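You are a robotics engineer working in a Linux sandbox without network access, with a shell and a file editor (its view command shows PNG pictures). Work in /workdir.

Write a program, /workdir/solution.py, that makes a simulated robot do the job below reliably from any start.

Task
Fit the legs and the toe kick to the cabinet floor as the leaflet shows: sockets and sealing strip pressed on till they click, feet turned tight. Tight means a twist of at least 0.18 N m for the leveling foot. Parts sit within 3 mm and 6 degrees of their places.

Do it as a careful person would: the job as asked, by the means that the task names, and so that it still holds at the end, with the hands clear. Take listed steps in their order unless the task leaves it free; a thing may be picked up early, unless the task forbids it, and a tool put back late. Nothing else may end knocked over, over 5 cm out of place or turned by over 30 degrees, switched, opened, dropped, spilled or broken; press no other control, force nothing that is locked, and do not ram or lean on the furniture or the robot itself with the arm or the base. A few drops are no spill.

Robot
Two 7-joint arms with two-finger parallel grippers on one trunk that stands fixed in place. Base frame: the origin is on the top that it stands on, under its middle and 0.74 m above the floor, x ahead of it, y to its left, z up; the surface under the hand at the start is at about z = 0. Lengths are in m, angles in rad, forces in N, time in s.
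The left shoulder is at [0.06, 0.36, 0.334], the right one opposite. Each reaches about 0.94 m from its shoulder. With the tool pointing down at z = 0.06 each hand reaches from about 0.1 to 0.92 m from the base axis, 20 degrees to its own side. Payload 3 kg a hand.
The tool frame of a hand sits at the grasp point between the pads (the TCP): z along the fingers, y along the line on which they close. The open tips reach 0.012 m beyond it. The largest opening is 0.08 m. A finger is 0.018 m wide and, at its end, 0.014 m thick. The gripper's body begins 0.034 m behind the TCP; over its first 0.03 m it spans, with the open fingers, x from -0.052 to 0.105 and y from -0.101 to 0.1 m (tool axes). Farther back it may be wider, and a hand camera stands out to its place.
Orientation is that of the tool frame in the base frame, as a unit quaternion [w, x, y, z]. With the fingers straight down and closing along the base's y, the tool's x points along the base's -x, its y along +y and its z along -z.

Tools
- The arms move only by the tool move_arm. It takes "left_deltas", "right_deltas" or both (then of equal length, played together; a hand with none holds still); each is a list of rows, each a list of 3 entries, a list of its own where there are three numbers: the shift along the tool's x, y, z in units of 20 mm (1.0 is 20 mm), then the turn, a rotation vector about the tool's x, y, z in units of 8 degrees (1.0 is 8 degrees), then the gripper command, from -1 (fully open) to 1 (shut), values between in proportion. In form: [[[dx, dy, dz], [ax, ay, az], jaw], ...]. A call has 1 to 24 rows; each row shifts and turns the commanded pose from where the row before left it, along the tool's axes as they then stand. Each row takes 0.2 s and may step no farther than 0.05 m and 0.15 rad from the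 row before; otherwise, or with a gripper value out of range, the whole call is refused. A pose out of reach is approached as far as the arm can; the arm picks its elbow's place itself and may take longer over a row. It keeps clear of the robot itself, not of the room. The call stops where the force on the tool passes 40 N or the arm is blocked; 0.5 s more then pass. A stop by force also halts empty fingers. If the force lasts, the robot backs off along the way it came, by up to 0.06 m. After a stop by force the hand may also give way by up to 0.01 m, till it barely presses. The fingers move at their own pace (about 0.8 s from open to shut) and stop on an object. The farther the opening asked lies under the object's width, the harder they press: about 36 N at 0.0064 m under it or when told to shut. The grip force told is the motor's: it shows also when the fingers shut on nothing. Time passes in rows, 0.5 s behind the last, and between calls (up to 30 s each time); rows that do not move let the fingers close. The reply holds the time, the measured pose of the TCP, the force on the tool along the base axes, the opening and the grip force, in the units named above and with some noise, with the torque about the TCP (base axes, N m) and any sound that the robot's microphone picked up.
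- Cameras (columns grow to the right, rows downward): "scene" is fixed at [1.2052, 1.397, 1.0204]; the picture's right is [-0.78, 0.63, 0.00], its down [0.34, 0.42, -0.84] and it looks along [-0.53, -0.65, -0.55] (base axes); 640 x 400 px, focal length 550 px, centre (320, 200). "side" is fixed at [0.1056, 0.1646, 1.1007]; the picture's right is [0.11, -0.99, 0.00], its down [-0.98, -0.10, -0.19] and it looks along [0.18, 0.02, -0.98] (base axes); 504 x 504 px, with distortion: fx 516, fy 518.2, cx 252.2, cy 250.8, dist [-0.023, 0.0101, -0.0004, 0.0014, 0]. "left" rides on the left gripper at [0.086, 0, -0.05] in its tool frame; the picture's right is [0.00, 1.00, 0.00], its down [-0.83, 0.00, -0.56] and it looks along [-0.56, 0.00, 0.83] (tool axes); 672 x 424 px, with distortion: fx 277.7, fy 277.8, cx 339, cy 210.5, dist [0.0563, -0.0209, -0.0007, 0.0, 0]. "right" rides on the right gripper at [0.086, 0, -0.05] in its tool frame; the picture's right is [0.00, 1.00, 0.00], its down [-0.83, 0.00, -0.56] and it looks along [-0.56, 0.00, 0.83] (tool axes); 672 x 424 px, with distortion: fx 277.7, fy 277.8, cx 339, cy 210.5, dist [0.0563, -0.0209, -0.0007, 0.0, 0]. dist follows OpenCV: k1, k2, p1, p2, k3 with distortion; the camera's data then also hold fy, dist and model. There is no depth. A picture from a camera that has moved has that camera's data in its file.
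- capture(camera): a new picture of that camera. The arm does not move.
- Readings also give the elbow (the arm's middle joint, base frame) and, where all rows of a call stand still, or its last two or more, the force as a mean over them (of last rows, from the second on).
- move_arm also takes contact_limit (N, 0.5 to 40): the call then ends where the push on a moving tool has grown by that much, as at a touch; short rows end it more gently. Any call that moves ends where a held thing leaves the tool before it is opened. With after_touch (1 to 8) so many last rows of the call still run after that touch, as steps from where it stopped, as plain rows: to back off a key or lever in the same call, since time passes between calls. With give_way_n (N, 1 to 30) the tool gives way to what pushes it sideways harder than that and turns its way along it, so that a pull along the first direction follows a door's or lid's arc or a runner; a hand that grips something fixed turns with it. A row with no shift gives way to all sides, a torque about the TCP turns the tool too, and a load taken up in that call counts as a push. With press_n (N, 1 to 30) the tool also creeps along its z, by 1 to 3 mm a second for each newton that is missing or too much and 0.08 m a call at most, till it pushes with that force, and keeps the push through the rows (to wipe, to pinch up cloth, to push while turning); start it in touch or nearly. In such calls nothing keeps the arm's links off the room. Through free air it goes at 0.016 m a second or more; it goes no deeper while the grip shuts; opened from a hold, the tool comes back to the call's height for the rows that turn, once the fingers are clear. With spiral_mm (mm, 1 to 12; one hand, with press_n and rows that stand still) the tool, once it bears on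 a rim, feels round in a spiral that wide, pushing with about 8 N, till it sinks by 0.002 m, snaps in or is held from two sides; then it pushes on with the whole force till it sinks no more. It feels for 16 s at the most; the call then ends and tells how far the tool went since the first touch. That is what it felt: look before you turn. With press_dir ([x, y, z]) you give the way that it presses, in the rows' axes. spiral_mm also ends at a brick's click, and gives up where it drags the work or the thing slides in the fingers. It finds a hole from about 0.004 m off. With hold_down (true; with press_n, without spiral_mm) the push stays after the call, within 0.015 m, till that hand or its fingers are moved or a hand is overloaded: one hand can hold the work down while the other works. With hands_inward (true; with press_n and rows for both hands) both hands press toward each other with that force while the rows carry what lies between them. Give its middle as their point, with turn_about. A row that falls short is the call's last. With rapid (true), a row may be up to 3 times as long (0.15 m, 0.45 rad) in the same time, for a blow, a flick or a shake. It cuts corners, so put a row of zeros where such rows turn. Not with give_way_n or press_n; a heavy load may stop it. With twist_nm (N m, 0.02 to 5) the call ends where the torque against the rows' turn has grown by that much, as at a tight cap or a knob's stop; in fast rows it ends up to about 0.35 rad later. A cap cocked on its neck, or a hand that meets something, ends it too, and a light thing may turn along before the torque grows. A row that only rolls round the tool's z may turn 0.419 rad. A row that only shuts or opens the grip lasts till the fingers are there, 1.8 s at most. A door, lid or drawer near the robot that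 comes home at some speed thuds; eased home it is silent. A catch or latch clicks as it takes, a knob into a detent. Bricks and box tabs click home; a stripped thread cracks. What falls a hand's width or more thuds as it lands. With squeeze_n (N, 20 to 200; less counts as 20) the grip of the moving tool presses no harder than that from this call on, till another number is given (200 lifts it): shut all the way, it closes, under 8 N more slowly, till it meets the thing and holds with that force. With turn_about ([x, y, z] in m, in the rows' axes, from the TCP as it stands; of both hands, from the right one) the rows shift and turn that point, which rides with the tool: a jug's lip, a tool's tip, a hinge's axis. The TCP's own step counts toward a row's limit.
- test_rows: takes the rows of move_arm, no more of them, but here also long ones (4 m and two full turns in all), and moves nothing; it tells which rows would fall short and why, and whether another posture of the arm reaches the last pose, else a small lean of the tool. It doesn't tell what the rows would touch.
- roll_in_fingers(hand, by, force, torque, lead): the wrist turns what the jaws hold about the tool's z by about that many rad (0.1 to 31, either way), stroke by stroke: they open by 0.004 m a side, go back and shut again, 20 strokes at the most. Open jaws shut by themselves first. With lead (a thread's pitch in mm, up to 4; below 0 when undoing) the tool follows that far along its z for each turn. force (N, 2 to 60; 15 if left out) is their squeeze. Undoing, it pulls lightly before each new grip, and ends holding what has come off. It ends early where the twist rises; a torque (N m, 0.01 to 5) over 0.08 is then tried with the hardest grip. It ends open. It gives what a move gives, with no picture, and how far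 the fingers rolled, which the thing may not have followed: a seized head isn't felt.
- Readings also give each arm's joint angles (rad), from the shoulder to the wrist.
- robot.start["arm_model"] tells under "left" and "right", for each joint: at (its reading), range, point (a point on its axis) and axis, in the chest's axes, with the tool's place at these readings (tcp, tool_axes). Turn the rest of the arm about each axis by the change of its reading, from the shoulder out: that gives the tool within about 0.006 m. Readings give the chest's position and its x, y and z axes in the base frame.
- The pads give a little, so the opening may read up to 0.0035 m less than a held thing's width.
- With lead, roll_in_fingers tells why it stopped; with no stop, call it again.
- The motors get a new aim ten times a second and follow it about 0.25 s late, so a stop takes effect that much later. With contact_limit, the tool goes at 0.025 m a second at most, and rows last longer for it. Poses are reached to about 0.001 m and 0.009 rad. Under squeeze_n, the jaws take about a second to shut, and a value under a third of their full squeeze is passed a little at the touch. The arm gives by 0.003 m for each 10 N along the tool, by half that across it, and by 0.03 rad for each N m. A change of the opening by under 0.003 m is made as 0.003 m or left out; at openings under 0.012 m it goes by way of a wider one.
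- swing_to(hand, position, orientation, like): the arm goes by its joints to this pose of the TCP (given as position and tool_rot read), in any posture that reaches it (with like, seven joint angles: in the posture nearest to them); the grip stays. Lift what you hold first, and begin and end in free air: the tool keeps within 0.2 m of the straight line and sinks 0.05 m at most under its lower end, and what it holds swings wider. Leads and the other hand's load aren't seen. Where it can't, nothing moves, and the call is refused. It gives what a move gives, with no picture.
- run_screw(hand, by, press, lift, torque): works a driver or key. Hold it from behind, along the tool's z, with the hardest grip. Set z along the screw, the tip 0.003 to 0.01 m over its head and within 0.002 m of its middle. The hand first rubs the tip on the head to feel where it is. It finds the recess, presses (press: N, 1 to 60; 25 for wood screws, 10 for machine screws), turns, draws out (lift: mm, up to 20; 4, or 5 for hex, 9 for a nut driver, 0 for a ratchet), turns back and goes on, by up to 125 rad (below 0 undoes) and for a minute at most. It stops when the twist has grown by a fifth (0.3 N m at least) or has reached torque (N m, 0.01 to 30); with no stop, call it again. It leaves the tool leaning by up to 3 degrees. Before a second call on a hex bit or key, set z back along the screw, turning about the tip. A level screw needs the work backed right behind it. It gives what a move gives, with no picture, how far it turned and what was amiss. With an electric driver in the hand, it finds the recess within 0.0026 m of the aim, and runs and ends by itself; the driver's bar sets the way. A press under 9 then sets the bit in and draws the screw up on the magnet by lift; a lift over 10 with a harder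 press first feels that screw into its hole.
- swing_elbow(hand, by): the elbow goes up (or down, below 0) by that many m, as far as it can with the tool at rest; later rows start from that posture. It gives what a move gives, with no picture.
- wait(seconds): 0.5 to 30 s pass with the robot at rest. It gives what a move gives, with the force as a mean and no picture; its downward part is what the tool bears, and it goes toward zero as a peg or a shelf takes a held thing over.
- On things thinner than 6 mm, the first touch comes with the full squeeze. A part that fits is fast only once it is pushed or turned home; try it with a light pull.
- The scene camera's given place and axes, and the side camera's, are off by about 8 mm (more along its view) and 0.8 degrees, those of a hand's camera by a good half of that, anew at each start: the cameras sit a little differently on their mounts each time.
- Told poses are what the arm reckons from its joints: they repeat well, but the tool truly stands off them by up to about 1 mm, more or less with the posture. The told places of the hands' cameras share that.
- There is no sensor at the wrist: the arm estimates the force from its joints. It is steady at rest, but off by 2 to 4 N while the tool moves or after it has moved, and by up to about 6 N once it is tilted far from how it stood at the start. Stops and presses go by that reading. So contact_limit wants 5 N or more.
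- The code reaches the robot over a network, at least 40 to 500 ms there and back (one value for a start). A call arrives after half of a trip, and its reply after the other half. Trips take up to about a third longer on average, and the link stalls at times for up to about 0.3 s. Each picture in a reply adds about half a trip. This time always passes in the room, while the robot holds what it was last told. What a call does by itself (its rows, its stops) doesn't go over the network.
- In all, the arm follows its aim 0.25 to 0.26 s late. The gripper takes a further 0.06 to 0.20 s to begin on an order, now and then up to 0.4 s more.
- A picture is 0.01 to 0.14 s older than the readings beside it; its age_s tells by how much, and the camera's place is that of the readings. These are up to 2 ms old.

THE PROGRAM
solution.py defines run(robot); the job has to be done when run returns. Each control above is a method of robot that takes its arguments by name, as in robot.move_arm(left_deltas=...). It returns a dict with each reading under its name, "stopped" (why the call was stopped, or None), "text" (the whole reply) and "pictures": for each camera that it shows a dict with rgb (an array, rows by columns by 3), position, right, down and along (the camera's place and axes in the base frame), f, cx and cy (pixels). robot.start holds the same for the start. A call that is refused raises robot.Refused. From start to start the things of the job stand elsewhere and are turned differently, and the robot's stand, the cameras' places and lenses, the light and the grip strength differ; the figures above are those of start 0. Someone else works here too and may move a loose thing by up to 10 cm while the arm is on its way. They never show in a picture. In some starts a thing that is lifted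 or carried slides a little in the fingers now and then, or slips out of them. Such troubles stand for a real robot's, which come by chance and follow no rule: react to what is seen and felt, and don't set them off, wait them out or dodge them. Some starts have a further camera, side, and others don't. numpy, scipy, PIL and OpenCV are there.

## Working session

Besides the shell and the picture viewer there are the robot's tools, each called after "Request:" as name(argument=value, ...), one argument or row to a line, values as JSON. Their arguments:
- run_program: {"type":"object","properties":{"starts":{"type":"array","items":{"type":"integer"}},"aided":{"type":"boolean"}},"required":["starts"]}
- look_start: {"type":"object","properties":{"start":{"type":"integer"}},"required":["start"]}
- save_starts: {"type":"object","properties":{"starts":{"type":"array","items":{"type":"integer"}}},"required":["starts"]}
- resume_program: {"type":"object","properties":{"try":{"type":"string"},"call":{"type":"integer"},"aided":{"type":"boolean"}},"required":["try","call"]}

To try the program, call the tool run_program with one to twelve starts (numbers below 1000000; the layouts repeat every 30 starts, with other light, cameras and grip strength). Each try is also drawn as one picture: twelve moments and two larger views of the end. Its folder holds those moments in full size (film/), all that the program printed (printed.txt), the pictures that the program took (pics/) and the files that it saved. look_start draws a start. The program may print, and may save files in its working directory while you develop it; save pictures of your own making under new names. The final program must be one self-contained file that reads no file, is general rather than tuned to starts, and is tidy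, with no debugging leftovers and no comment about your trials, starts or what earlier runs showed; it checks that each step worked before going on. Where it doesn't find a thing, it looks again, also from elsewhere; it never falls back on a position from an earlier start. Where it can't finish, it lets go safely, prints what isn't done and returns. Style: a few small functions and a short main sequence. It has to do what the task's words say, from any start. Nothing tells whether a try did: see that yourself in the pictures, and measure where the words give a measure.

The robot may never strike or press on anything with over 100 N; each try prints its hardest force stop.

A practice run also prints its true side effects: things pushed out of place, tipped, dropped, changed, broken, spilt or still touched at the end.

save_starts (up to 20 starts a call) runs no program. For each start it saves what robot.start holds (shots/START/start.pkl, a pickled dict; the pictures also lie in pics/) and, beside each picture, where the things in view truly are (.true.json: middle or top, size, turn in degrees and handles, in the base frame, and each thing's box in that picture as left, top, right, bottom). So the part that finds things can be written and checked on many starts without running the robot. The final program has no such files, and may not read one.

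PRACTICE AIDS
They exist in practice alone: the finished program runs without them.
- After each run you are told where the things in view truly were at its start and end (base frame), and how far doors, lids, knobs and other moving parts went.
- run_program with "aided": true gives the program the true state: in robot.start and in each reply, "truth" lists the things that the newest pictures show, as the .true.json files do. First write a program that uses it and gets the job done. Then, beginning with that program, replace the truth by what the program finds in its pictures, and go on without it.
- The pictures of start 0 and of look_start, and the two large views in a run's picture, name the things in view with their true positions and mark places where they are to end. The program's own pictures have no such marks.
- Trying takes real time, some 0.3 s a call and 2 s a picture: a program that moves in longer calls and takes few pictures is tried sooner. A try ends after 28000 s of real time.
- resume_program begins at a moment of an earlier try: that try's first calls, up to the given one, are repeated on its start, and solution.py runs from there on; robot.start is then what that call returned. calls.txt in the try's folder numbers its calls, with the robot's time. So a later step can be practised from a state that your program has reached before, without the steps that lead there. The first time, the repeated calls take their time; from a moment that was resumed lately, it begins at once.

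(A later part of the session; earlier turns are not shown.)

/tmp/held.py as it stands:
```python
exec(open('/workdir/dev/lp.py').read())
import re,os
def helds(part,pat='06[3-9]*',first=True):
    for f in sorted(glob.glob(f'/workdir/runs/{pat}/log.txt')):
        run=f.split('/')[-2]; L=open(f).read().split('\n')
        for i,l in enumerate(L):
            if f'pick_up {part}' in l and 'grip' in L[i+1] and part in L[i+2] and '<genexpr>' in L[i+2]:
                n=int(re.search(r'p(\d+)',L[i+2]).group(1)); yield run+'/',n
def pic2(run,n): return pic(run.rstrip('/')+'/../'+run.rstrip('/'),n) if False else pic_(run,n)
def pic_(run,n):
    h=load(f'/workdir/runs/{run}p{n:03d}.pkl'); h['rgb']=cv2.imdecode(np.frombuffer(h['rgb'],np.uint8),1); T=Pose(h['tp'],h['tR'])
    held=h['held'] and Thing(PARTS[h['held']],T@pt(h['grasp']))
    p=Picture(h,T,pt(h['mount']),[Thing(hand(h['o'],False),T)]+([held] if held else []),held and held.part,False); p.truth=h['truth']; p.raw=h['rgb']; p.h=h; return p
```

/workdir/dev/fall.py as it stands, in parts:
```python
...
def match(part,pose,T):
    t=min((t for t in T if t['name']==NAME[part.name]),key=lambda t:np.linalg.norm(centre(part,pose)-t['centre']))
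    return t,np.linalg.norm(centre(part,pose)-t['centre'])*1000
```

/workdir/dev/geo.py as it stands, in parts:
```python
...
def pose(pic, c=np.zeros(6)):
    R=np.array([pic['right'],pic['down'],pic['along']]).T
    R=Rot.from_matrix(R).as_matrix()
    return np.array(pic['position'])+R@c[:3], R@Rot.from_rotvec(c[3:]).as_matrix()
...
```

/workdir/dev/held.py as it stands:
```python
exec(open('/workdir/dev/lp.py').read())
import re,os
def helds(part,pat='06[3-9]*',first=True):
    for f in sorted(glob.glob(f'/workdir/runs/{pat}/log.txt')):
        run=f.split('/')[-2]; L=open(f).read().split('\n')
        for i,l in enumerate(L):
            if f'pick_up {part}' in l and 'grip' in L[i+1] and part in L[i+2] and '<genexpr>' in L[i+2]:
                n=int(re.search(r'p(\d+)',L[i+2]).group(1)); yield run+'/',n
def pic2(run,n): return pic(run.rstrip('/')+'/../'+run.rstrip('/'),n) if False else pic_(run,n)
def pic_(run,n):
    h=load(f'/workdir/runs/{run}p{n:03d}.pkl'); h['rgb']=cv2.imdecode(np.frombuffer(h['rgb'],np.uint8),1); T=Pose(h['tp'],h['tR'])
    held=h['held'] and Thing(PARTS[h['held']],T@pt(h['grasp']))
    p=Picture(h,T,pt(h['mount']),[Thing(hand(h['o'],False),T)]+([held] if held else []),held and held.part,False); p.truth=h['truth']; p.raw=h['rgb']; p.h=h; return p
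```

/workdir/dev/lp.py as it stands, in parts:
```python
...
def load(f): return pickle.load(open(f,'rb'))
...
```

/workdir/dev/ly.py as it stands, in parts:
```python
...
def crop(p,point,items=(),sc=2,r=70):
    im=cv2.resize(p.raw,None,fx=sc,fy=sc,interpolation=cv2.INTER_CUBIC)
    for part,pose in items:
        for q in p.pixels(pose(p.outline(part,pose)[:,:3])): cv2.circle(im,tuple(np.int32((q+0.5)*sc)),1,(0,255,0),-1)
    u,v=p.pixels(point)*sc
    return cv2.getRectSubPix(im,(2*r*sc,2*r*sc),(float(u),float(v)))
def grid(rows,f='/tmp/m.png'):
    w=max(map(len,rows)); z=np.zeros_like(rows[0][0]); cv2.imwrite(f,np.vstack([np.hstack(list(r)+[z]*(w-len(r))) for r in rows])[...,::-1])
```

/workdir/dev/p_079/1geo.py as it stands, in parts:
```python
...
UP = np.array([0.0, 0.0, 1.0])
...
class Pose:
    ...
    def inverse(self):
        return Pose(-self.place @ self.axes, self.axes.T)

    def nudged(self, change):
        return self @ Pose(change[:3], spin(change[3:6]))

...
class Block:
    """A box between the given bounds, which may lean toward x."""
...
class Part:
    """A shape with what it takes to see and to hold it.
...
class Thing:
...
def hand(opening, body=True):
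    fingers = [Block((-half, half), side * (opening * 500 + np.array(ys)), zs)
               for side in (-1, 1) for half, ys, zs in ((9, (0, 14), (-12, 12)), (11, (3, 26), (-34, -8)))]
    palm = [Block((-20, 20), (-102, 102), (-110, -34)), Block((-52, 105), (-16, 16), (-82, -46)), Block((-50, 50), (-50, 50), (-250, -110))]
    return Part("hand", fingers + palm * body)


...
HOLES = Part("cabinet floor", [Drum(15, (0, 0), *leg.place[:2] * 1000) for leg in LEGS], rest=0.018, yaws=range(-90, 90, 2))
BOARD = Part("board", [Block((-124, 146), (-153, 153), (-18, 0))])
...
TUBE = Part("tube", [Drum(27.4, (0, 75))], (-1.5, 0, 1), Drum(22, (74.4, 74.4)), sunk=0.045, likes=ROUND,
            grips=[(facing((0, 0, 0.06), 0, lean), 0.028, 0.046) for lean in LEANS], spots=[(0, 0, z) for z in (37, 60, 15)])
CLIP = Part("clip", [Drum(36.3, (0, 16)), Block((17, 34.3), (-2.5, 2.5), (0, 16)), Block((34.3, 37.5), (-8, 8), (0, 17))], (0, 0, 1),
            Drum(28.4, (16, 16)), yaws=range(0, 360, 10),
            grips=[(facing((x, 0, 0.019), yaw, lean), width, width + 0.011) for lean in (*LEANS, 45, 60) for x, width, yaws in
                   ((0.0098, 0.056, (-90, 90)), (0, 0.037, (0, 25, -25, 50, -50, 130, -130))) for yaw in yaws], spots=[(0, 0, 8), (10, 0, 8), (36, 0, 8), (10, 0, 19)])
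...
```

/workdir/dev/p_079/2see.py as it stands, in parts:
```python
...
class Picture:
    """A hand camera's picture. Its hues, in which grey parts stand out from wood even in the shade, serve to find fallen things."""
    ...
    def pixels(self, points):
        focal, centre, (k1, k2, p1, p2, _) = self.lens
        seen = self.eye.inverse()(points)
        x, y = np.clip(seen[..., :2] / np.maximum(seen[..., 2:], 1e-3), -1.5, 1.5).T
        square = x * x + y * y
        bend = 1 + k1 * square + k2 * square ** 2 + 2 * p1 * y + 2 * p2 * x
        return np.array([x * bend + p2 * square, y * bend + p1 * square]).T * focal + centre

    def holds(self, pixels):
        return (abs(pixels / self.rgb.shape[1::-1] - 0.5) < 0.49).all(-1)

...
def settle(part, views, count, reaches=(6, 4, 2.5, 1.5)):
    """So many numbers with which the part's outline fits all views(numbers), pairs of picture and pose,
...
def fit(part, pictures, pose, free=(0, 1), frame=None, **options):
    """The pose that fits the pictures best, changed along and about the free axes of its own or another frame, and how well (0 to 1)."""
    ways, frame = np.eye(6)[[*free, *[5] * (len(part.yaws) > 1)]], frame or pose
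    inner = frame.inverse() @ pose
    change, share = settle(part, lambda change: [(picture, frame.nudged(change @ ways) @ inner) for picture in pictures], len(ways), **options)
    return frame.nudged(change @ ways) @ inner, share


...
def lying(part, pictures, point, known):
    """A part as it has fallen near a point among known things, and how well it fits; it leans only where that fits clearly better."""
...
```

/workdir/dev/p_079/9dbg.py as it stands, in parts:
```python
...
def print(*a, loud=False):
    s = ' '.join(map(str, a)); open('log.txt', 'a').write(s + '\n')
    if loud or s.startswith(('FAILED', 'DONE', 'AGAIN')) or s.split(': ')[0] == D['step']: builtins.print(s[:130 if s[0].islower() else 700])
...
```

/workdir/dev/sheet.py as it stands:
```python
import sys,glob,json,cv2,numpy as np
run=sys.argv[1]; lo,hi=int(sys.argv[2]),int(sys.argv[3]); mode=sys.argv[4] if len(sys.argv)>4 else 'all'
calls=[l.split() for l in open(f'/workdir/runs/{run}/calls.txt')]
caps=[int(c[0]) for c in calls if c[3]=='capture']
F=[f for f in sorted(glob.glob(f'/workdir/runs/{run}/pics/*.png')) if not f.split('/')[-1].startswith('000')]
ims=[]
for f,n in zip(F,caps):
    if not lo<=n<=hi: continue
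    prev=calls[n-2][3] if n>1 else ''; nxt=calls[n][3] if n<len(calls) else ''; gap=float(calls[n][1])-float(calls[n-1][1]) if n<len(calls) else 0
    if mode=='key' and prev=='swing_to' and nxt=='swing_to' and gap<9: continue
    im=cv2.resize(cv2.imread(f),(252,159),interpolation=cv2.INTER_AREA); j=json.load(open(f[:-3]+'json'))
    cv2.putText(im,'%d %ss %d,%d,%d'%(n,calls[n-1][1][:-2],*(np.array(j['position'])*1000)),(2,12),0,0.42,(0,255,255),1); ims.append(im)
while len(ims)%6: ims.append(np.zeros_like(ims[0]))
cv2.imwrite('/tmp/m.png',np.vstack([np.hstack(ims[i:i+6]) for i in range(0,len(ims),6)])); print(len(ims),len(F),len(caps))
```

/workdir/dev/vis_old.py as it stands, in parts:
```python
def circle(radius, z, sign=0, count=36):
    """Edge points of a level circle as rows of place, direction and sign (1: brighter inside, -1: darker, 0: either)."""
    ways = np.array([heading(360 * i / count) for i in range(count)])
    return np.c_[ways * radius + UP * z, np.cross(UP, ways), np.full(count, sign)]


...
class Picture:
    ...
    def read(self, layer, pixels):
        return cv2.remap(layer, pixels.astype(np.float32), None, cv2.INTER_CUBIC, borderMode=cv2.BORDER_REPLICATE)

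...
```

View /tmp/m.png

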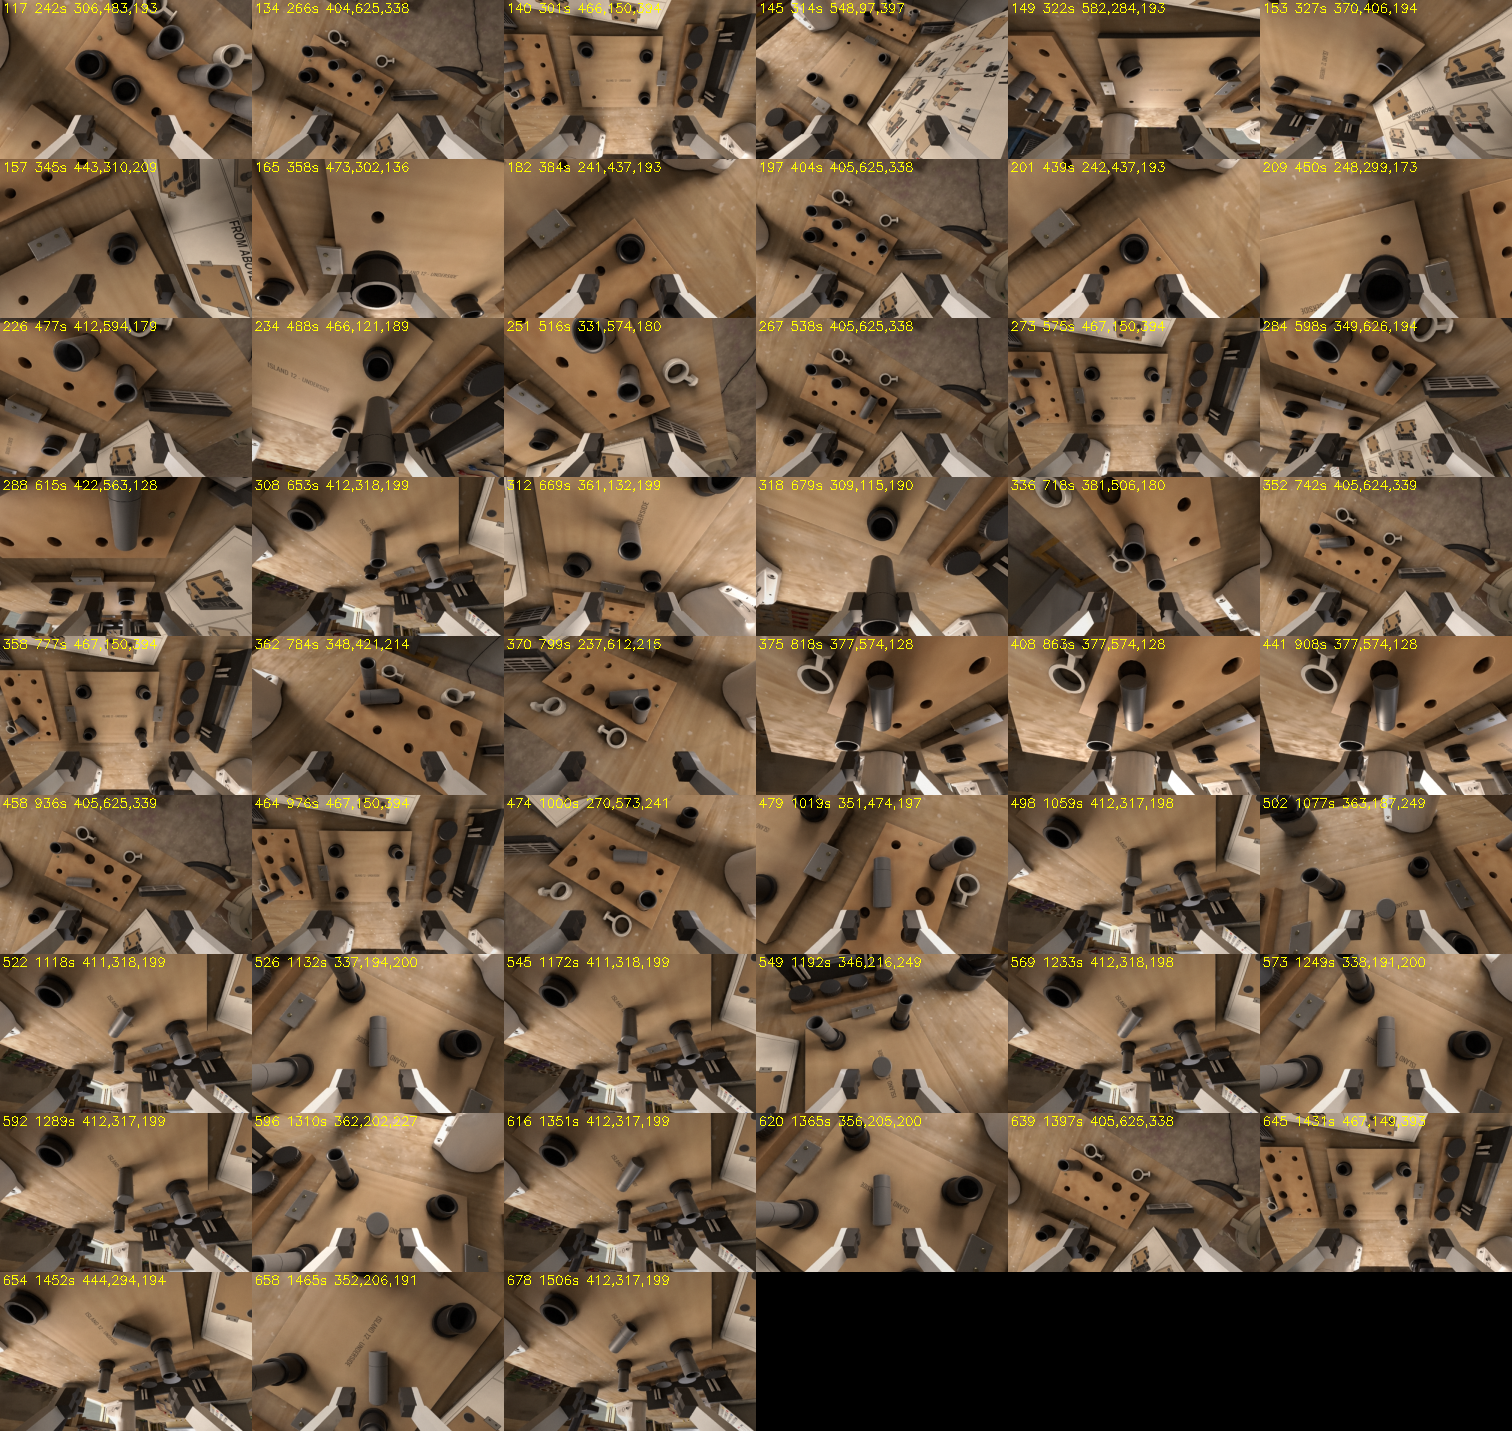

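```bash
cd /workdir/dev; cat > fin.py <<'E'
exec(open('/workdir/dev/ly.py').read())
import json
def shots(run):
    calls=[l.split() for l in open(f'/workdir/runs/{run}/calls.txt')]
    caps=[int(c[0]) for c in calls if c[3]=='capture']
    F=[f for f in sorted(glob.glob(f'/workdir/runs/{run}/pics/*.png')) if not f.split('/')[-1].startswith('000')]
    return dict(zip(caps,F))
def rawpic(f):
    j=json.load(open(f[:-3]+'json')); j['rgb']=cv2.imread(f)[...,::-1].copy()
    eye=Pose(j['position'],Rotation.from_matrix(np.array([j['right'],j['down'],j['along']]).T).as_matrix())
    return j,eye
NOM=Pose((0.086,0,-0.05),Rotation.from_matrix(np.array([[0,1,0],[-0.8266,0,-0.5628],[-0.5628,0,0.8266]]).T).as_matrix())
def finpic(f,mount=NOM,hues=True,op=0.08):
    j,eye=rawpic(f); tool=eye@NOM.inverse()
    p=Picture(j,tool,mount,[Thing(hand(op,False),tool)],None,hues); p.raw=j['rgb']; return p
def calib(run):
    S=shots(run); K=[k for k in S if 'left' in S[k]][:7]; P=[finpic(S[k],hues=False) for k in K]
    f0=Pose((0.342,0.195,0.018))
    def views(n):
        for p in P: p.eye=p.tool@NOM.nudged(n[:6])
        return [(p,f0.nudged([*n[6:8],0,0,0,n[8]])) for p in P]
    n,sh=settle(HOLES,views,9,reaches=(12,12,9,7,5,3,2,1.5)); print('calib',round(sh,2)); return NOM.nudged(n[:6]),views(n)[0][1]
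E
cat > /tmp/a.py <<'E'
exec(open('/workdir/dev/fin.py').read())
run='079_start20'; S=shots(run); m,fl=calib(run)
rows=[]
for ks in ((516,518,520,522),(610,612,614,616),(492,494,496,498),(467,469,471,474)):
    P=[finpic(S[k],m) for k in ks]; pt0=np.array([0.335,0.195,0.03]) if ks[0]>480 else np.array([0.33,0.48,0.03])
    th,sh=lying(TUBE,P,pt0,[Thing(BOARD,fl)]); print(ks,sh,ps(th.pose),th.pose.axes[:,2])
    r=[]
    for p in P:
        im=crop(p,th.pose(UP*0.037),(),3,55); r.append(im)
    rows.append(r)
grid(rows,'/tmp/m2.png')
E
python3 /tmp/a.py; python3 sheet.py 079_start22 250 400 key; cp /tmp/m.png /tmp/m3.png;  python3 sheet.py 079_start28 230 330 key
```

```text
calib 0.99
(516, 518, 520, 522) 0.8232369915501465 [288.52 165.45  31.23] -104.9 t90.0 [ 0.87  0.5  -0.  ]
(610, 612, 614, 616) 0.7490369325934595 [307.04 176.16  31.25] 75.8 t90.0 [0.86 0.51 0.  ]
(492, 494, 496, 498) 0.8998618206293043 [340.4  194.54  92.5 ] 50.5 t0.0 [-0.  0. -1.]
(467, 469, 471, 474) 0.8522352016121715 [298.94 451.04  28.27] -110.6 t90.0 [ 0.91  0.41 -0.  ]
18 82 82
18 113 113
```

View /tmp/m2.png

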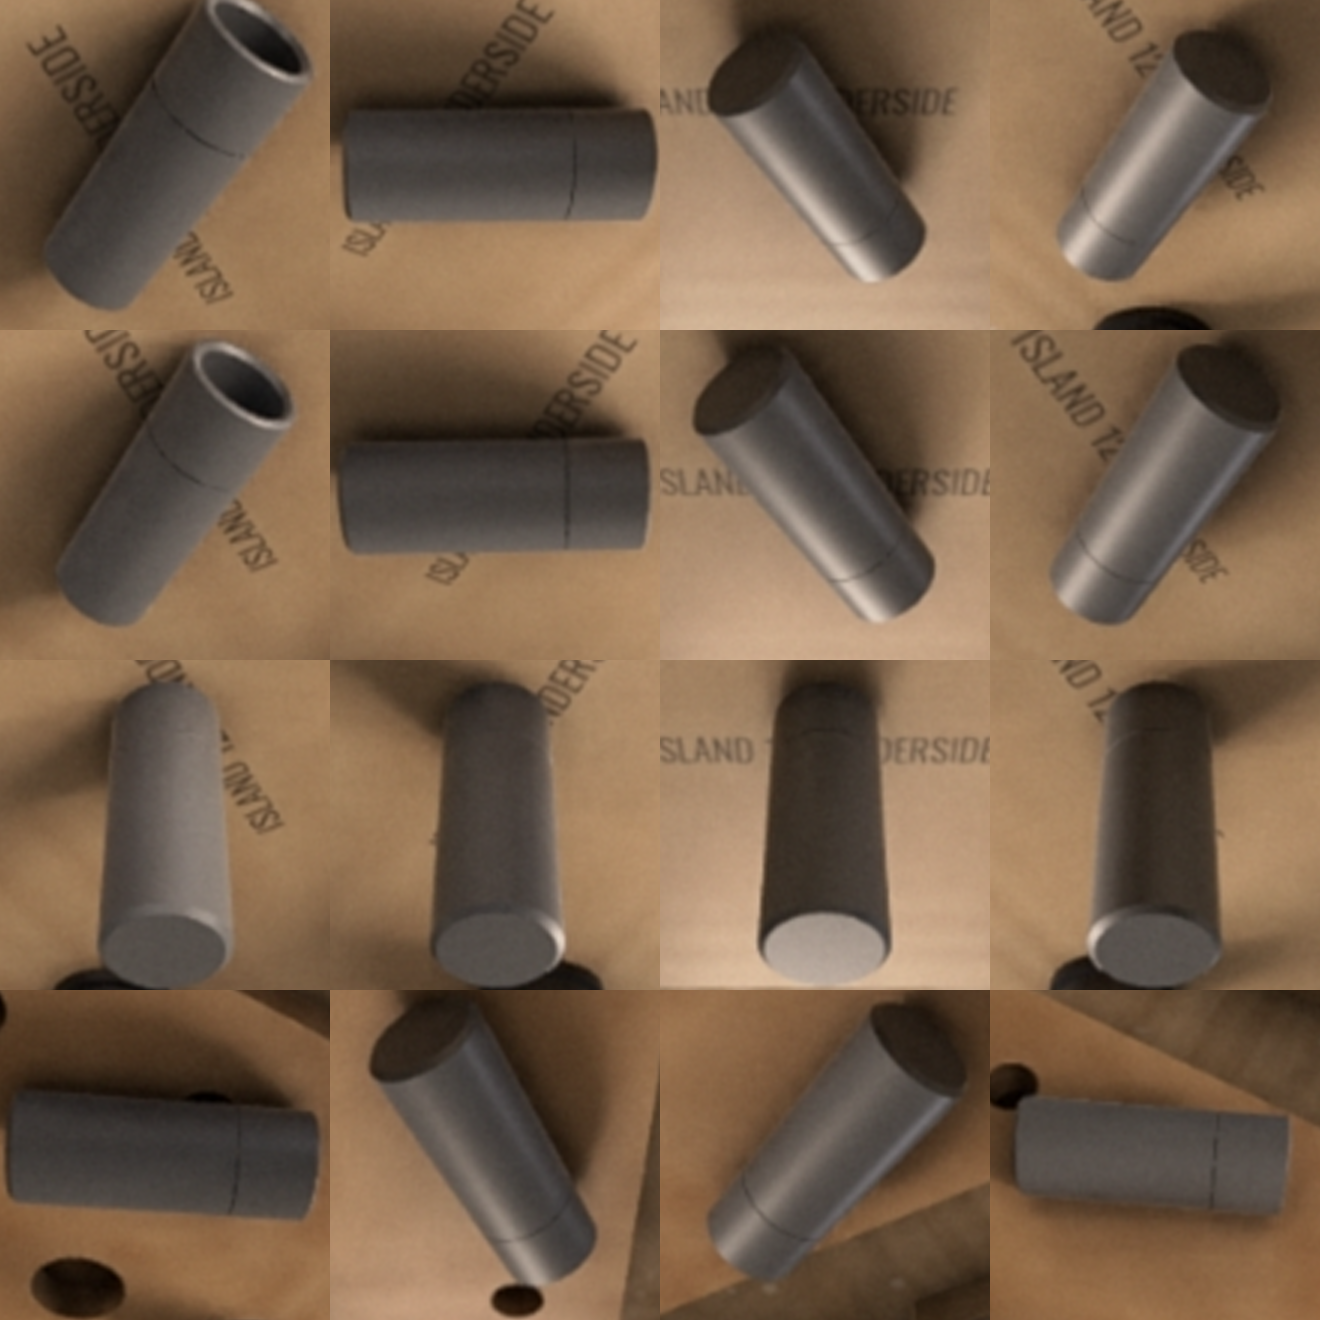

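View /tmp/m3.png

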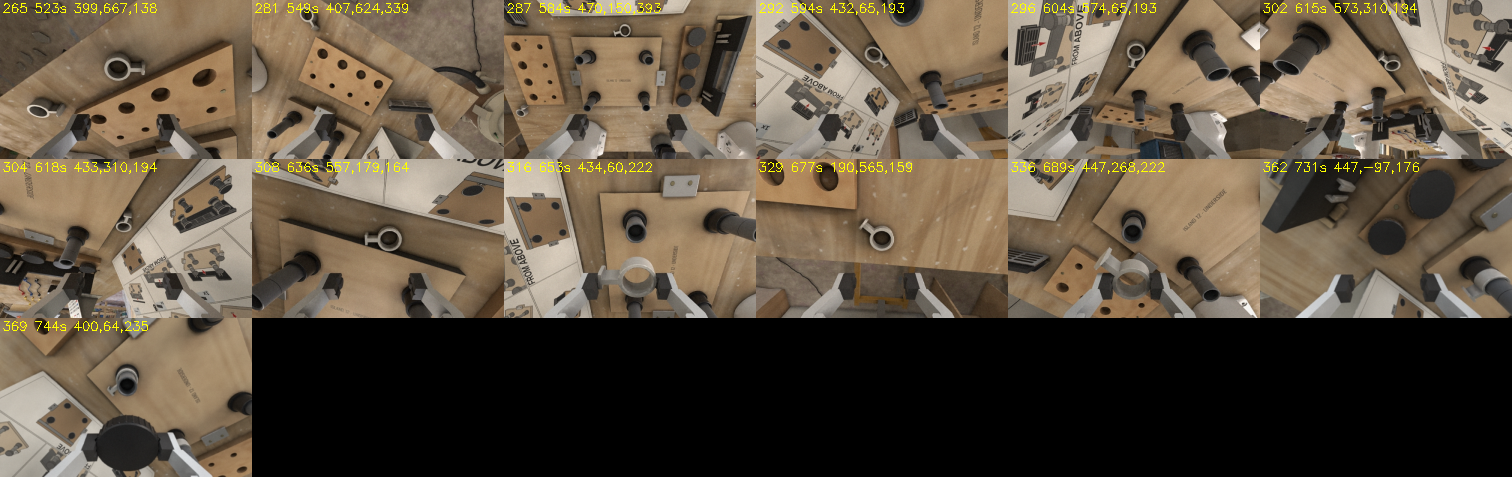

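View /tmp/m.png

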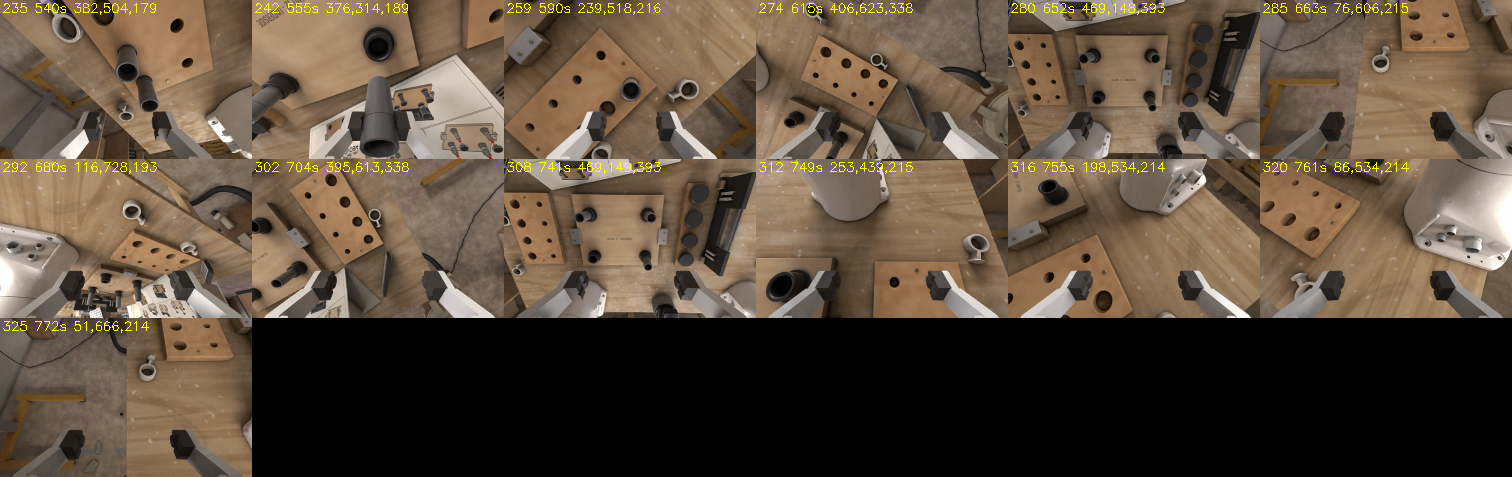

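```bash
cd /workdir/dev; sed -n 258,270p ../runs/079_start28/calls.txt | tr '\n' ';'; echo; cat > /tmp/a.py <<'E'
exec(open('/workdir/dev/fin.py').read())
run='079_start22'; S=shots(run); m,fl=calib(run)
ks=[k for k in S if 288<k<=304]; print(ks)
P=[finpic(S[k],m) for k in ks]; pt0=np.array([0.505,0.19,0.02])
th,sh=lying(CLIP,P,pt0,[Thing(BOARD,fl)]); print(ks,sh,ps(th.pose),th.pose.axes[:,2],th.pose.tilt)
rows=[[crop(p,th.pose(CLIP.middle),(),3,42) for p in P]]
rows.append([crop(p,th.pose(CLIP.middle),[(CLIP,th.pose)],3,42) for p in P])
r=[]
for k,c in ((265,(0.364,0.611,0.01)),(308,th.pose(CLIP.middle)),(329,(0.192,0.611,0.01))):
    r.append(crop(finpic(S[k],m),np.array(c),(),2,63))
for k in (316,336):
    p=finpic(S[k],m); r.append(crop(p,p.tool(UP*0.012),(),1,126))
rows.append(r)
r=[]
for k in [k for k in S if 362<k and 'right' in S[k]][:7:1]:
    p=finpic(S[k]); 
    for y in (0.095,0.295):
        if p.holds(p.pixels(np.array([0.44,y,0.055]))) and len(r)<6: r.append(crop(p,np.array([0.44,y,0.055]),(),2,63))
rows.append(r)
grid(rows)
E
python3 /tmp/a.py
```

```text
258 589.8 s move_arm;259 590.3 s capture;260 591.7 s move_arm;261 594.7 s move_arm;262 596.8 s move_arm;263 598.6 s move_arm;264 600.5 s move_arm;265 602.4 s move_arm;266 604.2 s move_arm;267 606.2 s swing_to;268 606.6 s capture;269 608.8 s swing_to;270 609.3 s capture;
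calib 1.0
[290, 292, 296, 299, 302, 304]
[290, 292, 296, 299, 302, 304] 0.70350232217322 [509.63 168.99   0.94] 104.8 t7.9 [ 0.02 -0.14  0.99] 7.889814041509041
```

View /tmp/m.png

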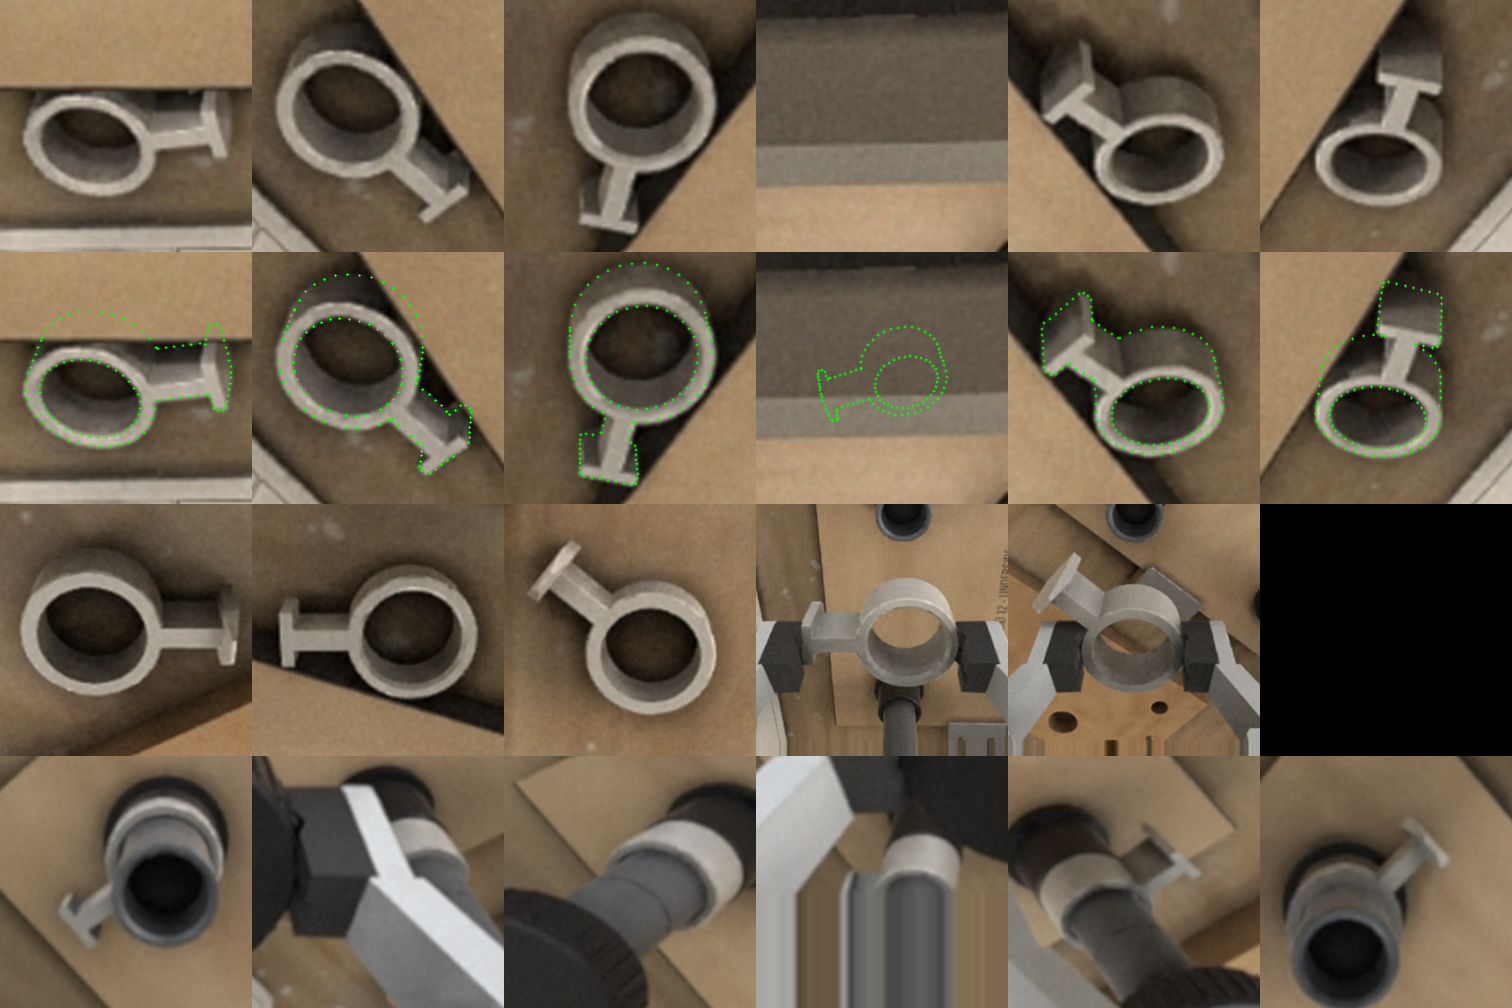

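```bash
cd /workdir/dev; cat > /tmp/a.py <<'E'
exec(open('/workdir/dev/fin.py').read())
rows=[];r=[]
tip=Part('t',[Block((34.3,37.5),(-8,8),(0,23))])
for f in sorted(glob.glob('/workdir/runs/076*/log.txt')):
    run=f.split('/')[-2]
    for l in open(f):
        m=re.match(r'\s+p(\d+) held clip',l)
        if m and len(rows)<3:
            p=pic_(run+'/',int(m[1])); T=Pose(p.h['tp'],p.h['tR']); pose,sh=fit(CLIP,[p],T@pt(p.h['grasp']),(0,1,2))
            c=pose((0.033,0,0.012)); im=crop(p,c,(),3,42); o=p.pixels(c)
            for q in [(0.0375,y,z) for y in (-0.008,0.008) for z in (0,0.016,0.023)]+[(0.0343,0,0.023)]:
                cv2.circle(im,tuple(np.int32((p.pixels(pose(q))-o)*3+126)),2,(0,255,0),-1)
            r.append(im)
            if len(r)==6: rows.append(r); r=[]
grid(rows)
E
python3 /tmp/a.py
```

```text
(no output)
```

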